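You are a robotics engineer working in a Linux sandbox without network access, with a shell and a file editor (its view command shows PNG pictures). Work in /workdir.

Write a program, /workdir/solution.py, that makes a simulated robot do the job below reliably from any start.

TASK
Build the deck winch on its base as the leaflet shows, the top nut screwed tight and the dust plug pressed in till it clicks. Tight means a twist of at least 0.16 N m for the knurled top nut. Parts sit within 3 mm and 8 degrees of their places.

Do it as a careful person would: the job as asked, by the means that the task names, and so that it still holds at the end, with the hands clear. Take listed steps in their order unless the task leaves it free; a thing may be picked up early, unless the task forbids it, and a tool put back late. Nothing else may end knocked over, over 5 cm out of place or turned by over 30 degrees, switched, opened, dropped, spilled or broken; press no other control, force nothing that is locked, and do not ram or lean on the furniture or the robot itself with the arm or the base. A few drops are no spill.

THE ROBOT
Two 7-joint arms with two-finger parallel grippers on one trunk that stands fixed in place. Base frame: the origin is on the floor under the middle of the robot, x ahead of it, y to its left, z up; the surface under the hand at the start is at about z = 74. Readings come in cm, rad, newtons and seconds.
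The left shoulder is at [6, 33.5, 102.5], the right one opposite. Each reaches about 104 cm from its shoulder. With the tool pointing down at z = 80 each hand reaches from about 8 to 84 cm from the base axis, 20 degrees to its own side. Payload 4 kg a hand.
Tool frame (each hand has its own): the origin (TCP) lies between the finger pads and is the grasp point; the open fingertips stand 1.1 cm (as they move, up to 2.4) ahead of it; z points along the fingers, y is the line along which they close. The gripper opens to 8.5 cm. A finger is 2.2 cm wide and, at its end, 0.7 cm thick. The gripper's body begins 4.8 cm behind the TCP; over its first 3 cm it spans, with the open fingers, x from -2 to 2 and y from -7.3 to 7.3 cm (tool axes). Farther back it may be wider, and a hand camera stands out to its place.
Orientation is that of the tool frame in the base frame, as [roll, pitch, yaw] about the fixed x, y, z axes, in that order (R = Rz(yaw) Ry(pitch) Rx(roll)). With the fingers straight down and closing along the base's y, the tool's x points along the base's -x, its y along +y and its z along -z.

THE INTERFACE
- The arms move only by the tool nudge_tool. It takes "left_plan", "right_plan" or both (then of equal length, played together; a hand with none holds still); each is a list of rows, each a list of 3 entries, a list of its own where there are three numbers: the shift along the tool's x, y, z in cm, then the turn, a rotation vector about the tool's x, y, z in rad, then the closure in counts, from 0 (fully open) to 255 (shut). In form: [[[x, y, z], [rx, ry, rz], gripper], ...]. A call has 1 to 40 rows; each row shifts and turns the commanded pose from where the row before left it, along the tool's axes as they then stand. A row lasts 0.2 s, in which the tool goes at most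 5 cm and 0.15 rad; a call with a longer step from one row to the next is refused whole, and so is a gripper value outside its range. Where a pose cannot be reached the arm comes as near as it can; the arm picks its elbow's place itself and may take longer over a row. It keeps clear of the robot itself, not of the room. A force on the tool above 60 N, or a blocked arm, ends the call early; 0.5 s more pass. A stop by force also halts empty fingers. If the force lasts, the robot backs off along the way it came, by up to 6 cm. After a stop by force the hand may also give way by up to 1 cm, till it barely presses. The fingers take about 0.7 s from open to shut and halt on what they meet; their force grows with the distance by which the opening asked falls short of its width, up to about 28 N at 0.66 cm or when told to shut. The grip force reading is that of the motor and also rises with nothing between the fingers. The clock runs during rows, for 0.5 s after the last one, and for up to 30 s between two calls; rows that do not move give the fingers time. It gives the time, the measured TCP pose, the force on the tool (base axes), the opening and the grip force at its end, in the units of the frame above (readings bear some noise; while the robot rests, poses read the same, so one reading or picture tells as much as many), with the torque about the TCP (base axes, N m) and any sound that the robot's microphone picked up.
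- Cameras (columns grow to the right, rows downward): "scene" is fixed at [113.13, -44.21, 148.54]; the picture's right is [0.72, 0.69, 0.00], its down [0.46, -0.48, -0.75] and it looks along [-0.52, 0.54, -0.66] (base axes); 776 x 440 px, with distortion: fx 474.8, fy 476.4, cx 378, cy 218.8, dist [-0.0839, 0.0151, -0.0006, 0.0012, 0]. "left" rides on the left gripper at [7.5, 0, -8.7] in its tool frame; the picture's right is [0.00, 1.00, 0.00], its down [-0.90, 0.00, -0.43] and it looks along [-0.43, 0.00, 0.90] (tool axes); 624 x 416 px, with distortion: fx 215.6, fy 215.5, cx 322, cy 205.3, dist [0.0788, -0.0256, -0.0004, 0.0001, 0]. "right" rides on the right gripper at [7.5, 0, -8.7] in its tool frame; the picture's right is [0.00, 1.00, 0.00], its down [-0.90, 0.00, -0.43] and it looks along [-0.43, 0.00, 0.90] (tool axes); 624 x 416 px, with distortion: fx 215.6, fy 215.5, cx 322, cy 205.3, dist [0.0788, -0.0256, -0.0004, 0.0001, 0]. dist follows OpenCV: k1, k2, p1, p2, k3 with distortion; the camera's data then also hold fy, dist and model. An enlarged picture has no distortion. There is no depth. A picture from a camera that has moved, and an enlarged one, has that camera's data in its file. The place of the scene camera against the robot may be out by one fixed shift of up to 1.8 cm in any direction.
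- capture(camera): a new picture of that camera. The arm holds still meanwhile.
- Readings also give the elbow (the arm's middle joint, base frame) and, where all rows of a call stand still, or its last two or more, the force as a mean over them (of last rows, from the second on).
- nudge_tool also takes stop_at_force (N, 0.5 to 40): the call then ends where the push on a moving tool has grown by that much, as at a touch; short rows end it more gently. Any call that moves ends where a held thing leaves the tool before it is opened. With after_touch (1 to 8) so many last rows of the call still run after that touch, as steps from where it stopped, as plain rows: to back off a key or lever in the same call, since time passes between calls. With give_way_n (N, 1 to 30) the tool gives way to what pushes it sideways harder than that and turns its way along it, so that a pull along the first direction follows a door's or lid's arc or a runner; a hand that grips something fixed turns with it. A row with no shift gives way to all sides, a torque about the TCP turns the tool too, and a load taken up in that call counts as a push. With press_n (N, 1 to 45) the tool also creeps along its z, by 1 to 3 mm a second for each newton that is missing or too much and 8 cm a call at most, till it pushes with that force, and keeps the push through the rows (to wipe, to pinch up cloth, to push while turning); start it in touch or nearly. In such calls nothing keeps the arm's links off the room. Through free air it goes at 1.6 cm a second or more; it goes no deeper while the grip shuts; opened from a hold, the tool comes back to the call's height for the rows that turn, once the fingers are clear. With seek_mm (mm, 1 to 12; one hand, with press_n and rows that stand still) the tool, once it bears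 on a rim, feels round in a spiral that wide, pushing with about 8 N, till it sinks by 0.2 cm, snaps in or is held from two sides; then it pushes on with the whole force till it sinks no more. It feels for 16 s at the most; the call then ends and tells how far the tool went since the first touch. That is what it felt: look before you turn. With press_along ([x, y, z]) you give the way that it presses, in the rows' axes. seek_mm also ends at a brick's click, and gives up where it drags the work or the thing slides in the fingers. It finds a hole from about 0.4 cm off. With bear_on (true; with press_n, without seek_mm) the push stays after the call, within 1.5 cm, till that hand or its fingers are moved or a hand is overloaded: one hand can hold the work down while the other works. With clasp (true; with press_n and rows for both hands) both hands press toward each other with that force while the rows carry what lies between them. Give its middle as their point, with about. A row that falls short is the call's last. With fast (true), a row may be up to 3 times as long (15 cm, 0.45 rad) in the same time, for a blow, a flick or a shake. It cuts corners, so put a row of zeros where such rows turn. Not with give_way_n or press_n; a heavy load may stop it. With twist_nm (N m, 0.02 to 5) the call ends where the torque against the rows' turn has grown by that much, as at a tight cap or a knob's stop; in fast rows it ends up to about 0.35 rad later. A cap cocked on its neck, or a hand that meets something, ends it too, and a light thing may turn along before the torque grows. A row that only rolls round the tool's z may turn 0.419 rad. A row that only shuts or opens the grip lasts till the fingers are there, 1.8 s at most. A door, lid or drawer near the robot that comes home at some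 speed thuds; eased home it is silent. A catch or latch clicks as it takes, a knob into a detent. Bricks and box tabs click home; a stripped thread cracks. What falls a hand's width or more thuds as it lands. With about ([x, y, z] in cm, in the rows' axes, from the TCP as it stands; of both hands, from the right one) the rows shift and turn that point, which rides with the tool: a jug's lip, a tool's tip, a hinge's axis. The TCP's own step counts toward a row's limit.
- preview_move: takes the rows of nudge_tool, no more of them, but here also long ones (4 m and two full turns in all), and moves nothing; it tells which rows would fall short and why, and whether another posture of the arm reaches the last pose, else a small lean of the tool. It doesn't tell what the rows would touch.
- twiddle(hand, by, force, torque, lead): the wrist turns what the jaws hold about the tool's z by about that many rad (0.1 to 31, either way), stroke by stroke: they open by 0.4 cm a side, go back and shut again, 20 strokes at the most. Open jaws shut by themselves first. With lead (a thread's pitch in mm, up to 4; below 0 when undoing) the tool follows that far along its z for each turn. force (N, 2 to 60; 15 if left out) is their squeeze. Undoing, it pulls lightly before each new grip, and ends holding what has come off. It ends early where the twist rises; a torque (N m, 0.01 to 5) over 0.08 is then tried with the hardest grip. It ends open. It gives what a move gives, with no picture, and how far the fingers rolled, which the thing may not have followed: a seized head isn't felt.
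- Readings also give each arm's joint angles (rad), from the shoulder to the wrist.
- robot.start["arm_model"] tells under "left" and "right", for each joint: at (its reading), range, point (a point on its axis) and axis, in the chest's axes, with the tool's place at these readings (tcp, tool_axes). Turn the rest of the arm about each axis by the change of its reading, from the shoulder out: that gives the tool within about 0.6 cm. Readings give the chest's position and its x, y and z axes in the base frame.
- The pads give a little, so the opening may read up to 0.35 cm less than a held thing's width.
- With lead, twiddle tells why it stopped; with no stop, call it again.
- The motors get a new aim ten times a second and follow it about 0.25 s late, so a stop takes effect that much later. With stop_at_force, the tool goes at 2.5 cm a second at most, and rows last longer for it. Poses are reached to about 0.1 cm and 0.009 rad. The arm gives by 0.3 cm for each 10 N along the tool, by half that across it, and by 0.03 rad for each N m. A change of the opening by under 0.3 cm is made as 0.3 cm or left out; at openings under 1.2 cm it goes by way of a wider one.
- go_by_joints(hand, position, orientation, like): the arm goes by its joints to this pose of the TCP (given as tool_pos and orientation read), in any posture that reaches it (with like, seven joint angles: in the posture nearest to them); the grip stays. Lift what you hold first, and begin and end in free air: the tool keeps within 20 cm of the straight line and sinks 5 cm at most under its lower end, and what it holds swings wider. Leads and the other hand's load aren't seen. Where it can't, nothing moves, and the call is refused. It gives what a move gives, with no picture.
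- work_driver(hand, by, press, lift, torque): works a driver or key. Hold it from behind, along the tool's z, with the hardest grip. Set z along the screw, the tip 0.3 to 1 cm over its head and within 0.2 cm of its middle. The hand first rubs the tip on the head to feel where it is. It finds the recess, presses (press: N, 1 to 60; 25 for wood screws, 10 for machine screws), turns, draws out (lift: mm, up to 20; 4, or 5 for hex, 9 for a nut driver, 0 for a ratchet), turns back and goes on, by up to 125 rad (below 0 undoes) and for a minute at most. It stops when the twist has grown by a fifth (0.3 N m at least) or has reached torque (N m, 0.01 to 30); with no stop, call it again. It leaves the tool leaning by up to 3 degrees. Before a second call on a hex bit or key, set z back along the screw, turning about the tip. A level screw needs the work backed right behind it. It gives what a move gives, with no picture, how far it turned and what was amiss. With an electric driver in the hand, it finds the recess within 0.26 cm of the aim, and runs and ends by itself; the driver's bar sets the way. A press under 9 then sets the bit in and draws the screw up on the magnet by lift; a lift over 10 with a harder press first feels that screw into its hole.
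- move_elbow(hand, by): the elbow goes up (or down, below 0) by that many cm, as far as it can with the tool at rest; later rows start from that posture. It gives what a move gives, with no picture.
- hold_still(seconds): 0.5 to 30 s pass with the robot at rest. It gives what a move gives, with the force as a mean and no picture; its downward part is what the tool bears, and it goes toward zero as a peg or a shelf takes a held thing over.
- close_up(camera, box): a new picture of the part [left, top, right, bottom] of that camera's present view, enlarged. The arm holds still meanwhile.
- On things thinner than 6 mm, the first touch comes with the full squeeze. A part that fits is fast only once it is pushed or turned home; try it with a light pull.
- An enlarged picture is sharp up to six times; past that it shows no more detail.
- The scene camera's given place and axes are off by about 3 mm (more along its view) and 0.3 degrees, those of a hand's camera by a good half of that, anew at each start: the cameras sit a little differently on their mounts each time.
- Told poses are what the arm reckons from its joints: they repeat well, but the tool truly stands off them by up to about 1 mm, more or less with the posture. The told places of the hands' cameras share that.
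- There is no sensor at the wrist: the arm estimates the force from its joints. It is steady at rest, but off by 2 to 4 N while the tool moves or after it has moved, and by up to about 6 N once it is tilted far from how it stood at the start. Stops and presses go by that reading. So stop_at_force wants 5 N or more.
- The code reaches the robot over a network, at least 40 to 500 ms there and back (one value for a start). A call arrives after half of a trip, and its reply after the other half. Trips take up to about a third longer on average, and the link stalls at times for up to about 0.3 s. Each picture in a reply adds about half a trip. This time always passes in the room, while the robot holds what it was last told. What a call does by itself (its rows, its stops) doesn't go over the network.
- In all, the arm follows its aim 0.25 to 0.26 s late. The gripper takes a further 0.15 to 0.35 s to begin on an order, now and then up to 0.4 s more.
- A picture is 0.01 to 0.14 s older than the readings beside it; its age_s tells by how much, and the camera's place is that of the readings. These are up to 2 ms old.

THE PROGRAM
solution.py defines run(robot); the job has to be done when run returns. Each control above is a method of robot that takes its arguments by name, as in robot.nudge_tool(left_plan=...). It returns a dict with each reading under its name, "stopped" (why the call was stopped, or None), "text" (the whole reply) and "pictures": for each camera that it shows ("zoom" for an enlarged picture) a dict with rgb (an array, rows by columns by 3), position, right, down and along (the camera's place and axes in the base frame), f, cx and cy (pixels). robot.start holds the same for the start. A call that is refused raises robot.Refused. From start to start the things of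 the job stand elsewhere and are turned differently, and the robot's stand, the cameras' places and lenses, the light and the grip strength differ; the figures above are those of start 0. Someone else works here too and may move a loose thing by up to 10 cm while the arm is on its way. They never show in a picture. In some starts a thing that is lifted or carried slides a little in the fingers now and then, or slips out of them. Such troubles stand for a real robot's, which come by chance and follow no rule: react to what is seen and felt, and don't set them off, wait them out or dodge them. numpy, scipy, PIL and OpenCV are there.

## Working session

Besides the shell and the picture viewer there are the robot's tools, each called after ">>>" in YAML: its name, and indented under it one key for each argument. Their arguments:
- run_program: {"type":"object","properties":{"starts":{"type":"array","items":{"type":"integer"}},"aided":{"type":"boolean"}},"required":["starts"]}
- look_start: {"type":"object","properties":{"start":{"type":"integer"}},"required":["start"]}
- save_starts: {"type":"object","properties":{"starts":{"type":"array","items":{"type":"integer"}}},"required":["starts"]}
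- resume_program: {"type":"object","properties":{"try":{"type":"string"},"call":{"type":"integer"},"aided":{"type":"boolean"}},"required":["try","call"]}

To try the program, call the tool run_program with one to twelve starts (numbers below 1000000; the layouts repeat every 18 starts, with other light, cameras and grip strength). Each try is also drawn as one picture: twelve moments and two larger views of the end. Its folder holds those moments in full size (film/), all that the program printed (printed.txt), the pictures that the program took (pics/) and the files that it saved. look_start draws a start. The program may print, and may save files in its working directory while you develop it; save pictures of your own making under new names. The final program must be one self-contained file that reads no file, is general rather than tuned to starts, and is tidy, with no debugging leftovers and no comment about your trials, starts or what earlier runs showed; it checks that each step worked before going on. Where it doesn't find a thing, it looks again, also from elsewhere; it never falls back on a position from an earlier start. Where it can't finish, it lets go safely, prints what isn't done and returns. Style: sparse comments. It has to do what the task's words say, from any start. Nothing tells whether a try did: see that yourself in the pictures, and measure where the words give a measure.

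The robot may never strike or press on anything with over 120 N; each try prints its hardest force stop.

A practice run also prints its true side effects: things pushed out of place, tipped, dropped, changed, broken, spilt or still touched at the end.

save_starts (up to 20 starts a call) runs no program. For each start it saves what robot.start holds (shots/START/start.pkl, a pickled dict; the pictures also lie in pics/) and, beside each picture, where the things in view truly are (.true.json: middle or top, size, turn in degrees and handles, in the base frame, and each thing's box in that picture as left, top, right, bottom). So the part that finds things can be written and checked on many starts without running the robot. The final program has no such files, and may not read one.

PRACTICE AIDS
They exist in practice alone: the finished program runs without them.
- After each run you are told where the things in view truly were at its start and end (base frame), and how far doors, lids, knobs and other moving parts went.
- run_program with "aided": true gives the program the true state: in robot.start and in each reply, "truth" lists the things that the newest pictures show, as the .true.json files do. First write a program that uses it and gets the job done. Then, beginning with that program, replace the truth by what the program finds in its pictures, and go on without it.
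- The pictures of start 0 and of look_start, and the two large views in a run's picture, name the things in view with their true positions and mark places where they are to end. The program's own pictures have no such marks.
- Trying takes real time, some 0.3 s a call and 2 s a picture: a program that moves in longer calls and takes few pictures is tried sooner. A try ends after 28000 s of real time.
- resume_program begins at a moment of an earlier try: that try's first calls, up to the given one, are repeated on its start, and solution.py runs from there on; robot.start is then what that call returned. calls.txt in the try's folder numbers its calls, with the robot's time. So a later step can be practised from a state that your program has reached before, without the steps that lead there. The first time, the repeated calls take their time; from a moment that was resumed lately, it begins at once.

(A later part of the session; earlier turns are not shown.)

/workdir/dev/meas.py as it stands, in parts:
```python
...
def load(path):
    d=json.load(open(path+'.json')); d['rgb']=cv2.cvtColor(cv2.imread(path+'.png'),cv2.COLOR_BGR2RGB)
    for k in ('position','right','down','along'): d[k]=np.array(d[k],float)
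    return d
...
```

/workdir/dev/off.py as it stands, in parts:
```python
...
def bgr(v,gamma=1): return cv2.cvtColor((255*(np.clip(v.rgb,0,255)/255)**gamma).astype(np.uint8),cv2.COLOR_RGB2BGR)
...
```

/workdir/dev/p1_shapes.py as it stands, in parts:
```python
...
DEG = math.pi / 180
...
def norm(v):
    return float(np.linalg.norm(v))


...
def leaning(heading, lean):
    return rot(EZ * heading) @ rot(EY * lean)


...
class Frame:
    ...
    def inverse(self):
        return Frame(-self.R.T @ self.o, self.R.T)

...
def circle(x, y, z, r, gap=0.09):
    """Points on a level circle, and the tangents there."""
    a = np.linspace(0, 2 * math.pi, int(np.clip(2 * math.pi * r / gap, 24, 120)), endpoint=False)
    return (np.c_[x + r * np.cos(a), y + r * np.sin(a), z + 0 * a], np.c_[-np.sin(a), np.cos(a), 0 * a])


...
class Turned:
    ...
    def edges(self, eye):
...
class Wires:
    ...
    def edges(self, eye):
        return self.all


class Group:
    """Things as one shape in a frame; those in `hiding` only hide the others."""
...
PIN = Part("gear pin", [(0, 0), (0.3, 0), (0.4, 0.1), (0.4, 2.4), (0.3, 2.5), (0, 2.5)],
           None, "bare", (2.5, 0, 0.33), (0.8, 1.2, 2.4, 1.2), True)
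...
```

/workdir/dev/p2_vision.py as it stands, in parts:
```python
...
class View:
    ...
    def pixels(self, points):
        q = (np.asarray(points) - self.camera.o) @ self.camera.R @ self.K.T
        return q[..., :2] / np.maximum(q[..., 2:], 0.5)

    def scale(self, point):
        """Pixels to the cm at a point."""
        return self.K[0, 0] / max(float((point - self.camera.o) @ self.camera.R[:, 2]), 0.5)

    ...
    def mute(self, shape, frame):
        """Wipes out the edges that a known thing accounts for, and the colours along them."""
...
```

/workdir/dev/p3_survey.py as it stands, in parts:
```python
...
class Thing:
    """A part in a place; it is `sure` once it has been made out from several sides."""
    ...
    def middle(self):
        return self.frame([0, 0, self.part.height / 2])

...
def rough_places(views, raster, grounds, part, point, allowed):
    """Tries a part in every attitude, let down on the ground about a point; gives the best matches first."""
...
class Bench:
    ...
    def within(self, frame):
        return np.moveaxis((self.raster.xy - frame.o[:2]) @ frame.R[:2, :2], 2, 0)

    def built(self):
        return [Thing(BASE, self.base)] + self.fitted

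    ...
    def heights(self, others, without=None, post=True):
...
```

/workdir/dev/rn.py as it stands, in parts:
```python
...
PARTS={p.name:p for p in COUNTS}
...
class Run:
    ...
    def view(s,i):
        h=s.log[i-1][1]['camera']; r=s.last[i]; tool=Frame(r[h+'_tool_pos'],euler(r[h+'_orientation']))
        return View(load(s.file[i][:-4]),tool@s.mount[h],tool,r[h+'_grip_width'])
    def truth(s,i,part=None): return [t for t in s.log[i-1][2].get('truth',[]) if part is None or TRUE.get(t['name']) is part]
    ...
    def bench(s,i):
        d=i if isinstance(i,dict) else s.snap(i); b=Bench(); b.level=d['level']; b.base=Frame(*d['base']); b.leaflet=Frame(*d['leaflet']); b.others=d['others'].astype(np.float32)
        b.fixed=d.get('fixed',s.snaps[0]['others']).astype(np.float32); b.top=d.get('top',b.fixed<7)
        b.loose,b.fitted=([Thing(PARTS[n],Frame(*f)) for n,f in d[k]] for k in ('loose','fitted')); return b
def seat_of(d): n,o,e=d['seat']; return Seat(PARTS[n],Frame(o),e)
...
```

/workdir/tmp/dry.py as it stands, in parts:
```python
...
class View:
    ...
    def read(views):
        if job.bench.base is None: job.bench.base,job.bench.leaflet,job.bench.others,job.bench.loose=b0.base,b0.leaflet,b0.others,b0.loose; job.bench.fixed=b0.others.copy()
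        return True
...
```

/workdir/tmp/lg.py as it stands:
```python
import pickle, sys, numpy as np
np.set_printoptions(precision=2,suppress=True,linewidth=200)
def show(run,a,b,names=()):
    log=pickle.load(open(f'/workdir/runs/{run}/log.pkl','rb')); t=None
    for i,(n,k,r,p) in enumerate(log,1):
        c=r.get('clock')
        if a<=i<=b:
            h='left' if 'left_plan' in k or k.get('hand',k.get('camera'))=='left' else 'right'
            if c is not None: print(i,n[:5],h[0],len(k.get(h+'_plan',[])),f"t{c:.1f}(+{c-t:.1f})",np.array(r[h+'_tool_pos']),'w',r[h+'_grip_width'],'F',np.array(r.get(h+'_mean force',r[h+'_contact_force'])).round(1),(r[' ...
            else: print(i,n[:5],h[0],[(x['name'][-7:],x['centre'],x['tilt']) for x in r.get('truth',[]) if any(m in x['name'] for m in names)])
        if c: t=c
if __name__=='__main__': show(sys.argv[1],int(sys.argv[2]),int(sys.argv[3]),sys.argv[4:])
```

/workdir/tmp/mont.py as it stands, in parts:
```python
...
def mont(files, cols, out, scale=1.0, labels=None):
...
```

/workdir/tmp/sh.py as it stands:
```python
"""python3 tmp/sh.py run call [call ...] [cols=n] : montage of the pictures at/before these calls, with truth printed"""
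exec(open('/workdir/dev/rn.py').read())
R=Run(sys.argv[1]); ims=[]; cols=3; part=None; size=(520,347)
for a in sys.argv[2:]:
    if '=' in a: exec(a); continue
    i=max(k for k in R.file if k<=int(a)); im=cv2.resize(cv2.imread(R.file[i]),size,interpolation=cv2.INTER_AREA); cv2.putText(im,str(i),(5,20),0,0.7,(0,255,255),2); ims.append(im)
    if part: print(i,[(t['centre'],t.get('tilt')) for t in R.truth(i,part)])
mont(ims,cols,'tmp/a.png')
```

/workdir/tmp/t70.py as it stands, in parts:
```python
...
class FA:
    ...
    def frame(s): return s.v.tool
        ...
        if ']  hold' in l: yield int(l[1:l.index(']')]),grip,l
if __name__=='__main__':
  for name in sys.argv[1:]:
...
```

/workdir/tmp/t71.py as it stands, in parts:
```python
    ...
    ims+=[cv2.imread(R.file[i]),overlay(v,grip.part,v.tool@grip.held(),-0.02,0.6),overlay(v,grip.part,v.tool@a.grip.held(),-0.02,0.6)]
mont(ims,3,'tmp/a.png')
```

```bash
cd /workdir; cat dev/p2_vision.py; cat tmp/t50.py
```

```text
# ---------------------------------------------------------------- pictures

BINS = 12


class View:
    """A picture without distortion, with its camera's frame and the hand that it shows."""

    def __init__(self, picture, camera, tool=None, width=OPEN):
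        self.camera, self.tool, self.width = camera, tool, width
        self.K = np.array([[picture["f"], 0, picture["cx"]], [0, picture.get("fy", picture["f"]), picture["cy"]],
                           [0, 0, 1.0]])
        rgb = np.asarray(picture["rgb"], np.float32)[..., :3]
        self.valid = np.ones(rgb.shape[:2], np.float32)
        if picture.get("dist") is not None:
            dist = np.array(picture["dist"], float)
            rgb, self.valid = cv2.undistort(rgb, self.K, dist), cv2.undistort(self.valid, self.K, dist)
        self.valid = cv2.erode((self.valid > 0.99).astype(np.float32), np.ones((5, 5)), borderValue=0)
        self.rgb = cv2.GaussianBlur(rgb, (0, 0), 0.8)
        root = np.sqrt(self.rgb + 10)
        self.slopes = [cv2.Sobel(root, -1, *d, ksize=3, scale=1 / 8) for d in ((1, 0), (0, 1))]
        self.grain = float(np.median(np.linalg.norm(self.slopes[0], axis=2)[self.valid > 0]))
        self.masks = {}

    def pixels(self, points):
        q = (np.asarray(points) - self.camera.o) @ self.camera.R @ self.K.T
        return q[..., :2] / np.maximum(q[..., 2:], 0.5)

    def scale(self, point):
        """Pixels to the cm at a point."""
        return self.K[0, 0] / max(float((point - self.camera.o) @ self.camera.R[:, 2]), 0.5)

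    @staticmethod
    def read(image, uv):
        flat = np.clip(uv, -9, 9999).astype(np.float32).reshape(len(uv), -1, 2)
        return cv2.remap(image, flat, None, cv2.INTER_LINEAR).reshape(uv.shape[:-1] + image.shape[2:])

    def sees(self, points, margin=0.06):
        seen = self.read(self.valid, self.pixels(points)) > 0.99
        if self.tool is not None:
            local = self.tool.inverse()
            start, boxes = local(points)[:, None], hand_boxes(self.width)[:-2]
            ray = local(self.camera.o) - start + 1e-9
            a, b = (boxes[:, 0] - margin - start) / ray, (boxes[:, 1] + margin - start) / ray
            seen &= ~(np.maximum(np.minimum(a, b).max(2), 0) < np.minimum(np.maximum(a, b).min(2), 1)).any(1)
        return seen

    def blank(self, points):
        """Leaves out what lies behind a convex thing."""
        points = points[(points - self.camera.o) @ self.camera.R[:, 2] > 2]
        if len(points) > 2:
            cv2.fillConvexPoly(self.valid, cv2.convexHull(np.clip(self.pixels(points), -9e3, 9e3).astype(np.int32)), 0)
            self.masks = {}

    def mask(self, name):
        """Where the picture has a kind of colour, judged against the green bench top."""
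        if not self.masks:
            r, g, b = np.moveaxis(self.rgb + 6, 2, 0)
            green = (g > 1.13 * r) & (g > 0.93 * b) & (self.valid > 0)
            top = np.median(self.rgb[green] + 6, 0) if green.mean() > 0.02 else np.array([100, 138, 124])
            red, blue, light = np.log(r / g * top[1] / top[0]), np.log(b / g * top[1] / top[2]), g / top[1]
            bench = (red < 0.15) & (red > -0.25) & (abs(blue) < 0.16) & (light > 0.45) & (light < 1.6)
            free = self.valid.copy()
            for box in [] if self.tool is None else hand_boxes(self.width)[:-2] + [[-0.25], [0.25]]:
                corners = self.pixels(self.tool(list(itertools.product(*box.T))))
                cv2.fillConvexPoly(free, cv2.convexHull(np.clip(corners, -3e3, 3e3).astype(np.int32)), 0)
            kinds = {"bench": bench, "bare": ~bench & (blue > -0.08), "red": red > 0.95,
                     "black": (light < 0.62) & (blue > -0.07) & (red < 0.6) & ~bench,
                     "white": ~bench & (light > 0.9) & (blue > -0.02) & (red < 0.6),
                     "brass": (red < 0.95) & ((blue < -0.3) | (blue < -0.12) & (g > 235))}
            self.masks = {kind: found & (free > 0) for kind, found in dict(kinds, free=True).items()}
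        return self.masks[name].astype(np.float32)

    def mute(self, shape, frame):
        """Wipes out the edges that a known thing accounts for, and the colours along them."""
        points, tangents = shape.edges(frame.inverse()(self.camera.o))
        strokes = self.pixels(frame(points[:, None] + tangents[:, None] * [[-0.15], [0.15]]))
        known = np.zeros(self.valid.shape, np.uint8)
        cv2.polylines(known, np.round(np.clip(strokes, -9e3, 9e3)).astype(np.int32), False, 1, 5)
        self.mask("free")
        for image in self.slopes + list(self.masks.values()):
            image[known > 0] = 0

    def nearness(self, blur, colour):
        """Pictures one under the other: how near each pixel is to an edge, for several directions; then a colour."""
        gx, gy = self.slopes
        floor = 1000 * (0.03 + self.grain)
        edges = cv2.Canny(np.int16(1000 * gx), np.int16(1000 * gy), floor, 1.5 * floor, L2gradient=True) > 0
        angle = np.arctan2(2 * (gx * gy).sum(2), (gx * gx - gy * gy).sum(2)) / 2 + math.pi / 2
        fields = []
        for direction in np.arange(BINS) * math.pi / BINS:
            along = edges & (np.cos(2 * (angle - direction)) > 0.8) & (self.valid > 0)
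            near = np.exp(-0.5 * (cv2.distanceTransform(np.uint8(~along), cv2.DIST_L2, 3) / blur) ** 2)
            fields.append(near - 0.5 * cv2.GaussianBlur(near, (0, 0), 4 * blur))
        near = cv2.GaussianBlur(self.mask(colour), (0, 0), blur / 2)
        return np.concatenate(fields + [near - 0.7 * cv2.GaussianBlur(near, (0, 0), 5 * blur)])

    def profiles(self, points, tangents, reach):
        """Normals of the model's edges, and offsets and strengths of the picture's edges along them."""
        uv = self.pixels(points)
        along = self.pixels(points + 0.01 * tangents) - uv
        along /= np.linalg.norm(along, axis=1, keepdims=True) + 1e-12
        normal = along[:, ::-1] * [1, -1]
        offsets = np.arange(-reach - 1, reach + 2.0)
        at = uv[:, None] + normal[:, None] * offsets[:, None]
        gx, gy = (self.read(s, at) for s in self.slopes)
        across, askew = (np.linalg.norm(gx * d[:, None, :1] + gy * d[:, None, 1:], axis=2) for d in (normal, along))
        a, b, c = across[:, :-2], across[:, 1:-1], across[:, 2:]
        clear = np.maximum(b - 1.5 * askew[:, 1:-1] - self.grain, 0)
        strength = (b > a) * (b >= c) * clear / (clear + 0.06) * (self.read(self.valid, at[:, 1:-1]) > 0.99)
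        return normal, offsets[1:-1] + np.clip((a - c) / (2 * (a - 2 * b + c) - 1e-9), -0.5, 0.5), strength


def shifts(*directions):
    return [(np.array(d, float), ZERO) for d in directions]


FLAT = shifts(EX, EY)
SPIN = [(ZERO, EZ * 0.2)]


def turns(frame, pivot, *axes):
    return [(np.cross(0.2 * axis, frame.o - pivot), 0.2 * axis) for axis in axes]


def best_of(fits):
    return max(fits, key=lambda found: found[1])


def fit(views, shape, frame, moves, reach, stiffness=0.0, margin=0.06, rough=0.0):
    """Moves a shape till its edges lie on the pictures' edges; gives its frame and the share of edges met.

    moves are (shift, turn) pairs; the first two are searched within reach, the rest refined from `rough` off.
    """
    support, total = 0.0, np.zeros(len(moves))
    for coarse in (True, False):
        rows = []
        for view in views:
            points, tangents = shape.edges(frame.inverse()(view.camera.o))
            points, tangents = frame(points), tangents @ frame.R.T
            seen = view.sees(points, margin) if len(points) else np.zeros(0, bool)
            if seen.sum() < max(12, 0.2 * len(seen)):
                continue
            points, tangents, scale = points[seen], tangents[seen], view.scale(frame.o)
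            blur = max(1.2, scale * reach / 14, scale * rough) if coarse else 1.5
            span = int(min(scale * reach * 1.5, 150) + 3 * blur) if coarse else 6
            normal, offset, strength = view.profiles(points, tangents, span)
            gains = [((view.pixels(points + 0.01 * (v + np.cross(w, points - frame.o))) - view.pixels(points))
                      * normal).sum(1) / 0.01 for v, w in moves]
            rows.append((np.stack(gains, 1), offset, strength, blur, span))
        if not rows:
            return frame, 0.0
        step = np.zeros(len(moves))
        if coarse:
            ticks = np.linspace(-reach, reach, 29)
            grid = np.array(list(itertools.product(ticks, ticks)))
            score = -1e-3 * (grid ** 2).sum(1)
            for gain, _, strength, blur, span in rows:
                gaps = np.arange(2 * span + 1)
                bell = np.exp(-0.5 * ((gaps[:, None] - gaps) / blur) ** 2).astype(np.float32)
                spread = np.minimum(strength @ bell, 1)
                index = np.clip(np.round(gain[:, :2] @ grid.T).astype(int) + span, 0, 2 * span)
                score = score + np.take_along_axis(spread, index, 1).sum(0)
            step[:2] = grid[score.argmax()]
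        for share in (1, 1, 0.7, 0.7, 0.4, 0.4, 0.2, 0, 0):
            lhs, rhs, met = np.diag(stiffness + np.full(len(moves), 1.0)), -stiffness * (total + step), []
            for gain, offset, strength, blur, _ in rows:
                miss = offset - (gain @ step)[:, None]
                weight = strength * np.exp(-0.5 * (miss / (1 + share * (1.3 * blur - 1))) ** 2)
                pick = np.arange(len(gain)), weight.argmax(1)
                lhs += (gain.T * weight[pick]) @ gain
                rhs = rhs + (gain.T * weight[pick]) @ miss[pick]
                met.append(weight[pick])
            step += np.linalg.solve(lhs, rhs)
        total += step
        support = float(np.concatenate(met).mean())
        frame = frame.moved(step @ np.array([m[0] for m in moves]), step @ np.array([m[1] for m in moves]))
    return frame, support
exec(open('/workdir/dev/rn.py').read())
# all identify calls whose point is within 9 cm of a true part of that kind which is not fitted/loose
out=[]
for d in sorted(glob.glob('runs/023_*')):
    R=Run(d[5:])
    for sn in R.snaps:
        if sn['label']!='identify': continue
        part=PARTS[sn['seat'][0]]
        T={tuple(t['centre']):t for c in sn['views'] for t in R.truth(c,part)}
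        known=[Thing(PARTS[n],Frame(*f)) for n,f in sn['loose']+sn['fitted'] if n==part.name]
        T=[t for c,t in T.items() if all(norm(k.middle()-c)>0.8 for k in known)]
        near=[t for t in T if norm((np.array(t['centre'])-sn['point'])[:2])<8]
        line=[l for l in R.notes if l.startswith(f"[{sn['call']}] identify")]
        out.append(dict(run=d[5:],call=sn['call'],part=part.name,point=sn['point'],near=[(t['centre'],t['tilt']) for t in near],far=[(t['centre'],t['tilt']) for t in T],line=line[0] if line else ''))
pickle.dump(out,open('tmp/idents.pkl','wb'))
print(len(out),sum(bool(o['near']) for o in out))
for o in out:
    if o['near']: print(o['run'][9:],o['line'].split('true')[0][:110],o['near'])
```

```bash
cd /workdir; cat > tmp/t74.py <<'E'
"""collect all identify calls of runs with truth -> tmp/idents2.pkl"""
exec(open('/workdir/dev/rn.py').read())
out=[]
for d in sorted(glob.glob('runs/02[356]_*')):
    try: R=Run(d[5:])
    except Exception as e: print(d,e); continue
    for k,sn in enumerate(R.snaps):
        if sn['label']!='identify': continue
        seat=seat_of(sn); T={}
        for c in sn['views']:
            for t in R.truth(c,seat.part): T[tuple(t['centre'])]=t
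        fitted=[Thing(PARTS[n],Frame(*f)) for n,f in sn['fitted']+sn['loose'] if n==seat.part.name]
        T=[t for c,t in T.items() if np.hypot(*(np.array(c)-sn['point'])[:2])<8.5 and all(norm(np.array(c)-f.middle())>0.8 for f in fitted)]
        out.append(dict(run=d[5:],k=k,call=sn['call'],part=seat.part.name,true=T))
pickle.dump(out,open('tmp/idents2.pkl','wb'))
import collections
print(collections.Counter((o['part'],len(o['true'])) for o in out))
print([o['true'][0] for o in out if o['true']][5])
E
python3 tmp/t74.py
```

```text
Counter({('gear pin', 0): 450, ('gear pin', 1): 268, ('drive shaft', 0): 174, ('gear', 0): 159, ('dust plug', 0): 107, ('roller bearing', 0): 88, ('drum', 0): 74, ('bearing spacer', 0): 56, ('drive shaft', 1): 54, ('gear', 1): 34, ('bearing spacer', 1): 30, ('roller bearing', 1): 18, ('dust plug', 1): 18, ('top nut', 0): 14, ('drum', 1): 10, ('gear', 2): 4, ('thrust washer', 1): 4, ('drum', 3): 1, ('drum', 2): 1, ('top nut', 1): 1})
{'name': 'drive shaft', 'centre': [56.0, -28.1, 75.0], 'size': [2.2, 2.2, 6.4], 'yaw': 109.0, 'tilt': 85, 'foot_top_z': [73.4, 76.5]}
```

```bash
cd /workdir; cat > tmp/t75.py <<'E'
"""crops of identify views around the truth, python3 tmp/t75.py run:call ..."""
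exec(open('/workdir/dev/rn.py').read())
I=pickle.load(open('tmp/idents2.pkl','rb')); RR={}
def crop(v,p,half=3,n=220):
    c=v.pixels(np.array(p,float)); s=v.scale(np.array(p,float))*half; k=n/(2*s)
    return cv2.warpAffine(bgr(v),np.array([[k,0,n/2-k*c[0]],[0,k,n/2-k*c[1]]]),(n,n),flags=cv2.INTER_CUBIC),k,c
if __name__=='__main__':
    ims=[]
    for a in sys.argv[1:]:
        run,call=a.split(':'); run='026_start'+run if '_' not in run else run
        R=RR.setdefault(run,None) or Run(run); RR[run]=R
        o=[o for o in I if o['run']==run and o['call']==int(call)][0]; sn=R.snaps[o['k']]
        p=o['true'][0]['centre'] if o['true'] else sn['point']
        row=[crop(R.view(c),p)[0] for c in sn['views']]; row+=[row[0]*0]*(3-len(row)); cv2.putText(row[0],a,(3,15),0,0.5,(0,255,255),1); ims+=row
        print(a,o['true'][:1],[round(R.view(c).scale(np.array(p)),1) for c in sn['views']])
    mont(ims,6,'tmp/a.png')
E
python3 tmp/t75.py 51:191 51:214 48:79 57:144 58:173 58:104 55:326 53:121
```

```text
51:191 [{'name': 'gear pin', 'centre': [66.7, -13.0, 74.4], 'size': [0.8, 0.8, 2.5], 'yaw': -75.0, 'tilt': 90, 'foot_top_z': [73.9, 75.0]}] [np.float64(25.0), np.float64(25.3), np.float64(25.4)]
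51:214 [{'name': 'gear pin', 'centre': [57.9, -30.7, 74.4], 'size': [0.8, 0.8, 2.5], 'yaw': -75.0, 'tilt': 90, 'foot_top_z': [73.9, 74.9]}] [np.float64(25.0), np.float64(25.2), np.float64(25.2)]
48:79 [{'name': 'gear pin', 'centre': [49.3, -3.6, 74.4], 'size': [0.8, 0.8, 2.5], 'yaw': 6.0, 'tilt': 90, 'foot_top_z': [73.9, 74.9]}] [np.float64(25.3), np.float64(25.4), np.float64(25.4)]
57:144 [{'name': 'gear pin', 'centre': [54.3, -8.8, 74.4], 'size': [0.8, 0.8, 2.5], 'yaw': -8.0, 'tilt': 90, 'foot_top_z': [73.9, 74.9]}] [np.float64(25.2), np.float64(25.5), np.float64(25.4)]
58:173 [{'name': 'gear pin', 'centre': [53.1, 5.2, 74.4], 'size': [0.8, 0.8, 2.5], 'yaw': 175.0, 'tilt': 90, 'foot_top_z': [73.9, 74.9]}] [np.float64(25.3), np.float64(29.1), np.float64(23.8)]
58:104 [{'name': 'gear pin', 'centre': [47.7, -2.3, 74.4], 'size': [0.8, 0.8, 2.5], 'yaw': -150.0, 'tilt': 90, 'foot_top_z': [73.9, 74.9]}] [np.float64(25.0), np.float64(25.3), np.float64(25.2)]
55:326 [{'name': 'gear pin', 'centre': [36.6, -8.2, 74.4], 'size': [0.8, 0.8, 2.5], 'yaw': -29.0, 'tilt': 90, 'foot_top_z': [73.8, 74.9]}] [np.float64(25.4), np.float64(25.4), np.float64(25.5)]
53:121 [{'name': 'gear pin', 'centre': [36.2, -8.5, 74.4], 'size': [0.8, 0.8, 2.5], 'yaw': 60.0, 'tilt': 90, 'foot_top_z': [73.8, 75.0]}] [np.float64(24.9), np.float64(25.2), np.float64(25.1)]
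```

View /workdir/tmp/a.png

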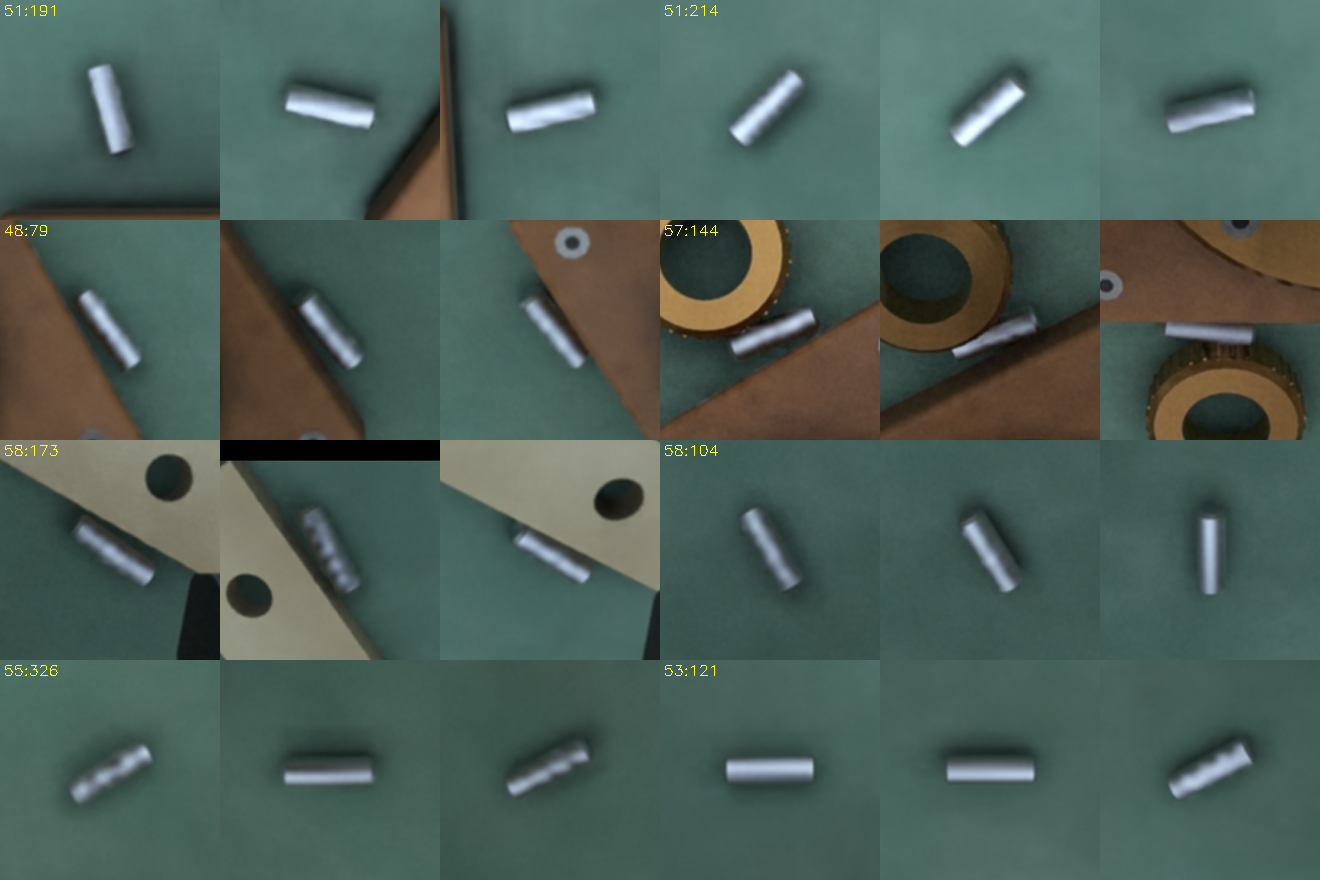

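```bash
cd /workdir; cat > tmp/t76.py <<'E'
exec(open('/workdir/tmp/t75.py').read().split("if __name__")[0])
ims=[]
for a in sys.argv[1:]:
    run,call=a.split(':'); R=Run('026_start'+run); c=max(k for k in R.file if k<=int(call)); v=R.view(c)
    T=[t for t in R.truth(c,PIN) if t['tilt']>30]; 
    p=np.array(T[0]['centre']) if T else v.tool.o+v.tool.R[:,2]*2
    im,k,c0=crop(v,p,2.2,330)
    if T:
        Rm=leaning((T[0]['yaw']+90)*DEG,90*DEG); fr=Frame(p+[0,0,0.04]-Rm[:,2]*1.25,Rm)
        P=fr(PIN.edges(fr.inverse()(v.camera.o))[0])
        for u in (v.pixels(P)-c0)*k+165: cv2.circle(im,(int(u[0]),int(u[1])),1,(0,0,255),-1)
    cv2.putText(im,a,(3,15),0,0.5,(0,255,255),1); ims.append(im); print(a,c,T[:1] and (T[0]['centre'],T[0]['yaw']),round(v.scale(p),1))
mont(ims,4,'tmp/a.png')
E
python3 tmp/t76.py 51:193 51:201 53:100 53:125 58:83 58:124 58:175 50:427 48:79 48:77 57:144 53:108
```

```text
51:193 193 ([66.7, -13.0, 74.4], -75.0) 54.3
51:201 201 ([57.9, -30.5, 76.2], -76.0) 59.5
53:100 100 ([49.6, 5.9, 74.4], 64.0) 55.5
53:125 125 ([36.2, -8.5, 74.4], 60.0) 55.6
58:83 83 ([67.5, -8.7, 75.9], 26.0) 55.1
58:124 124 ([47.7, -2.3, 74.4], -150.0) 55.0
58:175 175 ([53.1, 5.2, 74.4], 175.0) 54.3
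50:427 427 ([64.8, -2.3, 74.4], 167.0) 54.9
48:79 78 ([49.3, -3.6, 74.4], 6.0) 25.4
48:77 76 ([49.3, -3.6, 74.4], 6.0) 25.4
57:144 143 ([54.3, -8.8, 74.4], -8.0) 25.4
53:108 108 ([36.2, -8.6, 76.2], 60.0) 59.5
```

View /workdir/tmp/a.png

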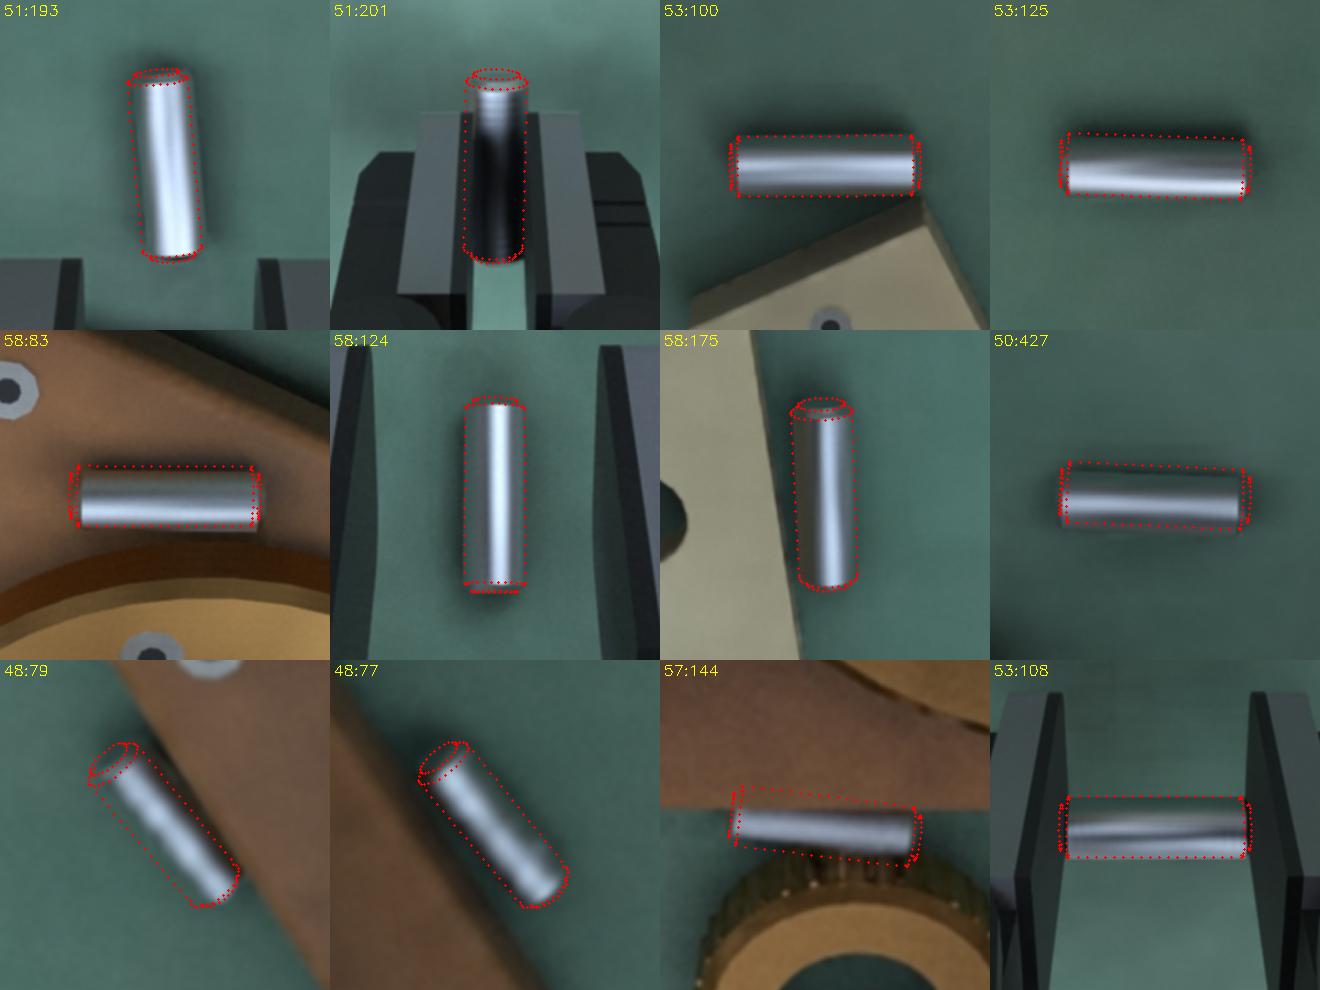

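```bash
cd /workdir; cat > tmp/t77.py <<'E'
"""cache views and rough candidates for a subset of identify calls -> tmp/idc/*.pkl"""
exec(open('/workdir/dev/rn.py').read())
import os
cv2.setNumThreads(1); os.makedirs('tmp/idc',exist_ok=True)
I=pickle.load(open('tmp/idents2.pkl','rb')); seen={}; sel=[]
for run in sorted({o['run'] for o in I}):
    R=Run(run)
    for o in I:
        if o['run']!=run: continue
        p=R.snaps[o['k']]['point']; key=(run,o['part'],bool(o['true']),)+(tuple(np.round(np.array(o['true'][0]['centre'][:2])/1.5)) if o['true'] else tuple(np.round(p[:2]/6)))
        seen[key]=seen.get(key,0)+1
        if seen[key]<=(3 if o['true'] and o['part']=='gear pin' else 2 if o['true'] else 1) and len(o['true'])<2: sel.append(o)
import collections
rng=np.random.default_rng(0)
sel=[o for o in sel if o['true'] or rng.random()<(0.7 if o['part']=='gear pin' else 0.3)]
print(collections.Counter((o['part'],len(o['true'])) for o in sel)); pickle.dump(sel,open('tmp/idsel.pkl','wb'))
E
python3 tmp/t77.py
cat > tmp/t78.py <<'E'
exec(open('/workdir/dev/rn.py').read())
import os
cv2.setNumThreads(1)
S=pickle.load(open('tmp/idsel.pkl','rb')); R=None
def setup(R,o):
    sn=R.snaps[o['k']]; b=R.bench(sn); views=[R.view(c) for c in sn['views']]
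    for v in views: v.mute(Group(b.base,b.built()+b.loose),b.base)
    return sn,b,views,seat_of(sn),sn['point']
if __name__=='__main__':
  for run in sorted({o['run'] for o in S})[int(sys.argv[1])::2]:
    R=Run(run)
    for o in S:
        f=f"tmp/idc/{run}_{o['call']}.pkl"
        if o['run']!=run or os.path.exists(f): continue
        t0=time.time(); sn,b,views,seat,point=setup(R,o)
        allowed=b.top&(np.hypot(*b.within(Frame(point)))<9)
        th=rough_places(views,b.raster,[b.heights(b.fixed),b.heights(0*b.fixed)],seat.part,point,allowed) if allowed.sum()>100 else []
        pickle.dump([(t.frame.o,t.frame.R) for t in th],open(f,'wb')); print(run,o['call'],round(time.time()-t0,1),flush=True)
E
export OMP_NUM_THREADS=1 OPENBLAS_NUM_THREADS=1; (python3 tmp/t78.py 0 > tmp/o0.txt 2>&1 &); (python3 tmp/t78.py 1 > tmp/o1.txt 2>&1 &); sleep 45; tail -n3 tmp/o0.txt tmp/o1.txt
```

```text
Counter({('gear pin', 0): 142, ('gear pin', 1): 86, ('drive shaft', 0): 30, ('drive shaft', 1): 24, ('gear', 0): 22, ('gear', 1): 18, ('roller bearing', 0): 14, ('dust plug', 1): 14, ('roller bearing', 1): 13, ('bearing spacer', 0): 11, ('dust plug', 0): 10, ('bearing spacer', 1): 10, ('drum', 1): 8, ('drum', 0): 7, ('thrust washer', 1): 4, ('top nut', 0): 3, ('top nut', 1): 1})
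==> tmp/o0.txt <==
023_start1 196 3.4
023_start1 216 4.6
023_start1 232 4.3

==> tmp/o1.txt <==
023_start11 209 4.3
023_start11 223 4.5
023_start11 229 4.1
```

```bash
cd /workdir; awk '{n=substr($1,2)+0; if (n>=341 && n<=420) print}' runs/026_start52/notes.txt | grep -v survey | cut -c1-260; python3 tmp/lg.py 026_start52 372 396 | cut -c1-220; awk '{n=substr($1,2)+0; if (n>=1780 && n<=1800) print}' runs/026_start55/notes.txt | cut -c1-200 | head -20; python3 tmp/lg.py 026_start55 1786 1796 | cut -c1-200
```

```text
[341] DROP roller bearing from [  7.02 -17.16   2.55] tip 9.46
[342] TROUBLE induced drop [72.28 -5.3  80.41]
[371] take roller bearing right [74.86 -8.65 74.98] cost 4.28 grip [0.7 0.  2.7] 33.00 pick [-90.  33.] put [67.9   6.3  84.48] [-105.   33.] direct
[373]  look [-0.17 -0.67  0.  ] 2.01 0.37
[376]  down [ 0.    0.01  0.08 -0.   -0.  ] False [-2.5, 0.3, 0.2] deeper 0
[377]  shut 3.60 [-0.18  0.1   0.1   0.01 -0.  ] [-7.7, -0.4, 0.3]
[379]   * nudge_tool stopped in row 3 (right hand): the arm was blocked (hand on something outside); the commanded pose is now the measured one {}
[379] TROUBLE the right arm was stopped: stopped in row 3 (right hand): the arm was blocked (hand on something outside); the commanded pose is now the measured one None
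[380] TROUBLE the right arm fell short None
[381]   * nudge_tool stopped in row 3 (right hand): the arm was blocked (hand on something outside); the commanded pose is now the measured one {}
[381] TROUBLE the right arm was stopped: stopped in row 3 (right hand): the arm was blocked (hand on something outside); the commanded pose is now the measured one None
[382] TROUBLE the right arm fell short None
[383]   * nudge_tool stopped in row 3 (right hand): the arm was blocked (hand on something outside); the commanded pose is now the measured one {}
[383] TROUBLE the right arm was stopped: stopped in row 3 (right hand): the arm was blocked (hand on something outside); the commanded pose is now the measured one None
[384] TROUBLE the right arm fell short None
[385] TROUBLE the right arm fell short None
[385] SKIPPED roller bearing
[386]   * nudge_tool stopped in row 3 (right hand): the arm was blocked (hand on something outside); the commanded pose is now the measured one {}
[389]   * nudge_tool stopped in row 3 (right hand): the arm was blocked (hand on something outside); the commanded pose is now the measured one {}
[389] take drive shaft left [58.97  5.86 77.28] cost 1.33 grip [-0.4   0.    7.71] -12.00 pick [ 15. -12.] put [67.69  6.87 87.59] [ 15. -12.] direct
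[390] TROUBLE the right arm fell short None
[391] TROUBLE the right arm fell short None
[392] TROUBLE the right arm fell short None
[395]  hold [-0.18 -0.01  0.49] 0.07 0.47 0.38
[397]  set down [-0.11 -0.02  0.14] [-1.5, 1.1, 1.2]
372 nudge r 19 t869.6(+7.7) [74.71 -9.28 84.09] w 4.6 F [-1.1  0.4 -0.1]   
373 close r []
374 nudge r 3 t871.9(+2.3) [ 74.69 -10.02  84.12] w 4.6 F [-2.   1.4 -0.4]   
375 nudge r 5 t873.8(+1.9) [ 74.63 -10.08  78.9 ] w 4.6 F [-1.7 -0.3  1.6]   
376 nudge r 8 t876.4(+2.6) [ 74.69 -10.01  76.86] w 4.6 F [-2.4  0.4  0.2]   
377 nudge r 1 t878.6(+2.2) [74.51 -9.92 76.88] w 3.6 F [-4.4 -0.4  0.8]   
378 nudge r 4 t880.4(+1.8) [74.49 -9.92 76.9 ] w 3.6 F [  3.5   3.  -15.3]   
379 nudge r 3 t882.4(+2.0) [74.52 -9.96 76.94] w 3.6 F [ 0.5  1.3 -6.8] stopped in row 3 (right hand): the arm was  
380 nudge r 3 t884.0(+1.6) [74.52 -9.97 76.95] w 3.6 F [ 12.2   4.8 -17.8]   
381 nudge r 3 t886.2(+2.2) [74.52 -9.97 76.99] w 3.6 F [-1.3  1.7 -5.5] stopped in row 3 (right hand): the arm was  
382 nudge r 3 t887.8(+1.6) [74.51 -9.97 77.03] w 3.6 F [ 13.4   4.6 -15. ]   
383 nudge r 3 t889.9(+2.1) [74.51 -9.98 77.08] w 3.6 F [ 3.1  2.2 -3.4] stopped in row 3 (right hand): the arm was  
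384 nudge r 3 t891.6(+1.7) [74.5  -9.99 77.11] w 3.6 F [ 15.2   6.1 -18. ]   
385 nudge r 3 t893.2(+1.6) [ 74.5  -10.    77.13] w 3.6 F [ 26.    8.6 -22.5]   
386 nudge r 3 t895.3(+2.1) [ 74.48 -10.03  77.19] w 3.6 F [ 4.   1.6 -4.1] stopped in row 3 (right hand): the arm was  
387 nudge r 3 t896.9(+1.6) [ 74.47 -10.03  77.21] w 3.6 F [ 14.8   5.3 -18.1]   
388 nudge r 3 t898.5(+1.6) [ 74.47 -10.04  77.22] w 3.6 F [ 25.8   7.8 -21.6]   
389 nudge r 3 t900.6(+2.1) [ 74.5  -10.01  77.26] w 3.6 F [ 2.2  1.1 -4.1] stopped in row 3 (right hand): the arm was  
390 nudge r 3 t902.5(+1.9) [ 74.5  -10.02  77.27] w 3.6 F [ 14.    4.9 -18. ]   
391 nudge r 3 t904.1(+1.6) [ 74.51 -10.03  77.29] w 3.6 F [ 24.6   7.  -22. ]   
392 nudge r 3 t905.7(+1.6) [ 74.61 -10.02  83.16] w 3.6 F [-0.4  0.3  2. ]   
393 nudge r 15 t909.7(+4.0) [ 53.98 -14.73  78.  ] w 3.6 F [-1.5  0.2 -1. ]   
394 nudge r 6 t911.8(+2.1) [ 54.23 -14.8   78.64] w 3.6 F [-1.6  0.4 -1.2]   
395 close r []
396 nudge r 3 t914.5(+2.7) [ 54.13 -14.94  78.24] w 3.6 F [-1.3  0.3 -1. ]   
[1786]   * move_elbow None {'right hand out of reach, approached as far as the arm can': 'row 1'}
[1786] elbow right 7.42 [ 0.39  1.05  0.18  0.79 -0.24  1.33 -1.29]
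[1786] identify drive shaft at [67. -7. 75.] -> 0.00 [ 61.54 -10.52  79.45] 47 true [((57.0, -7.0, 83.0), 0)]
[1786] take drive shaft right [56.99 -7.   88.09] cost 6.11 grip [-1.73  0.    4.32] -120.00 pick [-195.   60.] put [ 55.43 -21.6   76.81] [-180.   -34.6] 
[1789]  look [-0.13  0.12  0.  ] 0.74 0.30
[1791]  down [ 0.1  -0.04 -0.02 -0.   -0.  ] False [0.4, 2.5, -0.4] deeper 0
[1792]  shut 2.03 [ 0.03 -0.15  0.01  0.01  0.  ] [-1.8, 1.5, 0.9]
[1794]   * nudge_tool stopped in row 11 (right hand): the held thing left the tool; the commanded pose is now the measured one {}
[1795] TROUBLE the drive shaft left the fingers [58.6  -7.89 87.21]
[1795] TROUBLE nudge_tool was refused: row 1 steps farther than a row can; nothing moved None
[1795] TROUBLE nudge_tool was refused: row 1 steps farther than a row can; nothing moved None
[1795] TROUBLE nudge_tool was refused: row 1 steps farther than a row can; nothing moved None
[1795] TROUBLE nudge_tool was refused: row 1 steps farther than a row can; nothing moved None
[1795] TROUBLE nudge_tool was refused: row 1 steps farther than a row can; nothing moved None
[1795] SKIPPED drive shaft
[1795] take drum right [ 57.92 -34.41  77.52] cost 0.31 grip [0.   0.   6.45] 0.00 pick [-180.    0.] put [57.01 -7.   83.3 ] [-180.    0.] direct
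[1795] TROUBLE nudge_tool was refused: row 1 steps farther than a row can; nothing moved None
[1795] TROUBLE nudge_tool was refused: row 1 steps farther than a row can; nothing moved None
[1795] TROUBLE nudge_tool was refused: row 1 steps farther than a row can; nothing moved None
[1795] TROUBLE nudge_tool was refused: row 1 steps farther than a row can; nothing moved None
1786 move_ r 0 t4391.7(+2.0) [67.92 -8.73 84.17] w 8.51 F [-1.   2.8 -2. ]   {'right hand out of reach, approached as far as the arm can': 'row 1'}
1787 nudge r 3 t4400.8(+9.1) [67.91 -8.74 84.36] w 8.51 F [-1.4  2.5 -2. ]   
1788 nudge r 16 t4404.7(+3.9) [55.24 -6.34 94.34] w 3.23 F [0.9 3.3 1.2]   
1789 close r []
1790 nudge r 3 t4406.3(+1.6) [55.14 -6.31 94.1 ] w 3.23 F [0.2 3.1 0.1]   
1791 nudge r 18 t4410.6(+4.3) [55.19 -6.36 86.95] w 3.23 F [ 0.3  2.8 -0.2]   
1792 nudge r 1 t4412.1(+1.5) [55.12 -6.47 86.98] w 2.03 F [-0.9  2.3  0.9]   
1793 nudge r 4 t4413.6(+1.5) [55.14 -6.46 88.36] w 2.03 F [ 0.2  1.1 -2.7]   
1794 nudge r 22 t4416.6(+3.0) [58.66 -8.06 87.27] w 0.0 F [ 5.7 -2.2 -1.1] stopped in row 11 (right hand): the held t  
1795 nudge r 1 t4418.5(+1.9) [58.6  -7.89 87.21] w 3.2 F [ 1.6  0.5 -1.6]   
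```

```bash
cd /workdir; python3 tmp/sh.py 026_start52 part=BEARING 373 395; cp tmp/a.png tmp/b.png; awk '{n=substr($1,2)+0; if (n>=1573 && n<=1786) print}' runs/026_start55/notes.txt | grep -vE "survey|elbow" | cut -c1-170 | head -40; python3 - <<'E'
import pickle,numpy as np
log=pickle.load(open('/workdir/runs/026_start55/log.pkl','rb'))
for i in (1793,1794,1795): print(log[i-1][2]['right_orientation'],log[i-1][2]['right_joint angles'])
print(log[1793][1]['right_plan'][:12])
E
python3 tmp/sh.py 026_start55 1606 1608 1611 1789; python3 -c "
import cv2,numpy as np
a,b=cv2.imread('/workdir/tmp/a.png'),cv2.imread('/workdir/tmp/b.png'); a[-b.shape[0]:,520:520+1040]=b[:,:1040]; cv2.imwrite('/workdir/tmp/a.png',a)"
```

```text
373 [([68.0, 7.0, 79.6], 0), ([74.7, -9.2, 75.9], 0)]
395 [([68.0, 7.0, 79.6], 0), ([54.2, -14.0, 77.2], 1)]
[1573] DROP drive shaft from [-0.59 -4.23  9.81] tip 13.85
[1574] TROUBLE induced drop [57.11 -8.46 93.93]
[1608] identify drive shaft at [57. -7. 77.] -> 0.05 [ 59.45 -15.37  76.93] 130 true [((58.0, -17.6, 75.0), 85)]
[1616] identify drive shaft at [ 59. -17.  75.] -> 0.31 [ 58.04 -17.6   75.  ] 85 true [((58.0, -17.6, 75.0), 85)]
[1616] take drive shaft right [ 58.04 -17.6   75.  ] cost 2.68 grip [-1.49  0.    7.18] -60.00 pick [-105.64   25.4 ] put [56.26 -5.71 87.03] [-60. -60.] direct
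[1619]  look [ 0.   -0.03  0.  ] 1.67 0.44
[1621]  down [ 0.03 -0.03  0.14 -0.   -0.  ] False [0.4, 4.6, -1.0] deeper 0
[1622]  shut 2.21 [ 0.07 -0.05  0.17 -0.    0.  ] [0.7, 3.6, -0.6]
[1627]  hold [-0.06 -0.05 -0.01] 0.09 0.42 0.42
[1627]  base [0. 0. 0.] 0.00
[1629]  sink [-0.05  0.02  0.  ] True [-0.1, 4.1, 5.3] 2.21
[1632]  check [ 0.12 -0.24 -0.06] 0.55 0.15
[1639] identify drive shaft at [57. -7. 83.] -> 0.03 [57.47 -7.24 88.1 ] 177 true [((57.0, -7.0, 83.0), 0)]
[1639] TROUBLE the drive shaft is not to be seen [57.01 -7.   83.04]
[1674] identify drive shaft at [57. -7. 77.] -> 0.11 [56.99 -7.   88.09] 177 true [((57.0, -7.0, 83.0), 0)]
[1682] identify drive shaft at [44.  2. 75.] -> 0.04 [50.29  7.08 77.33] 147 true [((57.0, -7.0, 83.0), 0)]
[1689] identify drive shaft at [57. -7. 83.] -> 0.03 [57.47 -7.21 88.12] 176 true [((57.0, -7.0, 83.0), 0)]
[1697] identify drive shaft at [ 91. -53.  77.] -> 0.05 [ 90.65 -57.22  77.34] 45 true [((57.0, -7.0, 83.0), 0)]
[1706] identify drive shaft at [50. 20. 77.] -> 0.06 [51.43 19.43 76.1 ] 97 true [((57.0, -7.0, 83.0), 0)]
[1714] identify drive shaft at [22. 47. 77.] -> 0.00 [22.55 48.49 82.25] 79 true [((57.0, -7.0, 83.0), 0)]
[1723] identify drive shaft at [ 51. -13.  76.] -> 0.00 [ 58.2  -11.97  77.63] 73 true [((57.0, -7.0, 83.0), 0)]
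[1730] identify drive shaft at [63. -1. 76.] -> 0.00 [65.87 -7.64 76.17] 89 true [((57.0, -7.0, 83.0), 0)]
[1738] identify drive shaft at [51. -1. 76.] -> 0.02 [44.34  3.45 76.96] 152 true [((57.0, -7.0, 83.0), 0)]
[1746] identify drive shaft at [ 63. -13.  76.] -> 0.00 [ 66.24 -21.35  75.31] 80 true [((57.0, -7.0, 83.0), 0)]
[1754] identify drive shaft at [ 67. -22.  75.] -> 0.01 [ 66.32 -20.73  76.87] 152 true [((57.0, -7.0, 83.0), 0)]
[1763] identify drive shaft at [51. 15. 75.] -> 0.06 [49.49  8.04 76.47] 117 true [((57.0, -7.0, 83.0), 0)]
[1771] identify drive shaft at [59. 23. 75.] -> 0.10 [51.53 19.29 75.12] 96 true [((57.0, -7.0, 83.0), 0)]
[1777] identify drive shaft at [47. -7. 75.] -> 0.02 [45.08 -6.09 79.04] 180 true [((57.0, -7.0, 83.0), 0)]
[1786] identify drive shaft at [67. -7. 75.] -> 0.00 [ 61.54 -10.52  79.45] 47 true [((57.0, -7.0, 83.0), 0)]
[1786] take drive shaft right [56.99 -7.   88.09] cost 6.11 grip [-1.73  0.    4.32] -120.00 pick [-195.   60.] put [ 55.43 -21.6   76.81] [-180.   -34.6] 
[-3.14, -1.049, -0.263] [1.662, 1.091, 1.129, 2.025, 0.843, 0.098, -2.164]
[-2.981, -0.274, -0.112] [0.272, 0.642, -0.269, 1.635, 0.312, 0.583, -0.787]
[-2.979, -0.278, -0.106] [0.276, 0.641, -0.267, 1.641, 0.314, 0.578, -0.789]
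[[[0.08611137864336627, 0.28526936913701917, 0.0453079102209597], [0.003998526608399132, -0.03241146263857734, -0.0033104476915200597], 255], [[0.17314185973617668, 0.5714570523055311, 0.08273507663263985], [0.008545872354731065, -0.06481843015110271, -0.005680132683374268], 255], [[0.1882057918134592, 0.8596253462131695, 0.1524886615948251], [0.012089816944239625, -0.09722657867552181, -0.009531825096627991], 255], [[0.14453712262272234, 0.8631152655216687, 0.16604686387879042], [0.011107411573561791, -0.09722657867552185, -0.010660430176754103], 255], [[0.15030259235190613, 0.8664007749408191, 0.14208916324202647], [0.010020086303958056, -0.09722657867552181, -0.011688337515624817], 255], [[0.12351056168256491, 0.8694810963699026, 0.1564137347680159], [0.008838111940344841, -0.09722657867552194, -0.012605837566297472], 255], [[0.03944467569739629, 0.8723555003024562, 0.274947655804084], [0.007572653336921587, -0.09722657867552198, -0.013404263682005861], 255], [[-0.07871467781795616, 0.8750233059990551, 0.5277724061962843], [0.006235663934676137, -0.09722657867552173, -0.014076073980755742], 255], [[-0.4548999240224134, 0.8774838816485229, 1.6036697450001967], [0.004839772849943856, -0.09722657867552183, -0.014614922585456623], 255], [[-0.3300922207733237, 0.8797366445175747, 1.7085351778298161], [0.003398165580583177, -0.09722657867552185, -0.015015719566669779], 255], [[-0.16922328035921907, 0.8817810610888159, 1.6914472001226954], [0.0019244594566079313, -0.09722657867552167, -0.015274679021760693], 255], [[-0.010078877649739582, 0.8836166471870914, 1.5987780271807566], [0.0004325750117577455, -0.09722657867552197, -0.01538935483628687], 255]]
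```

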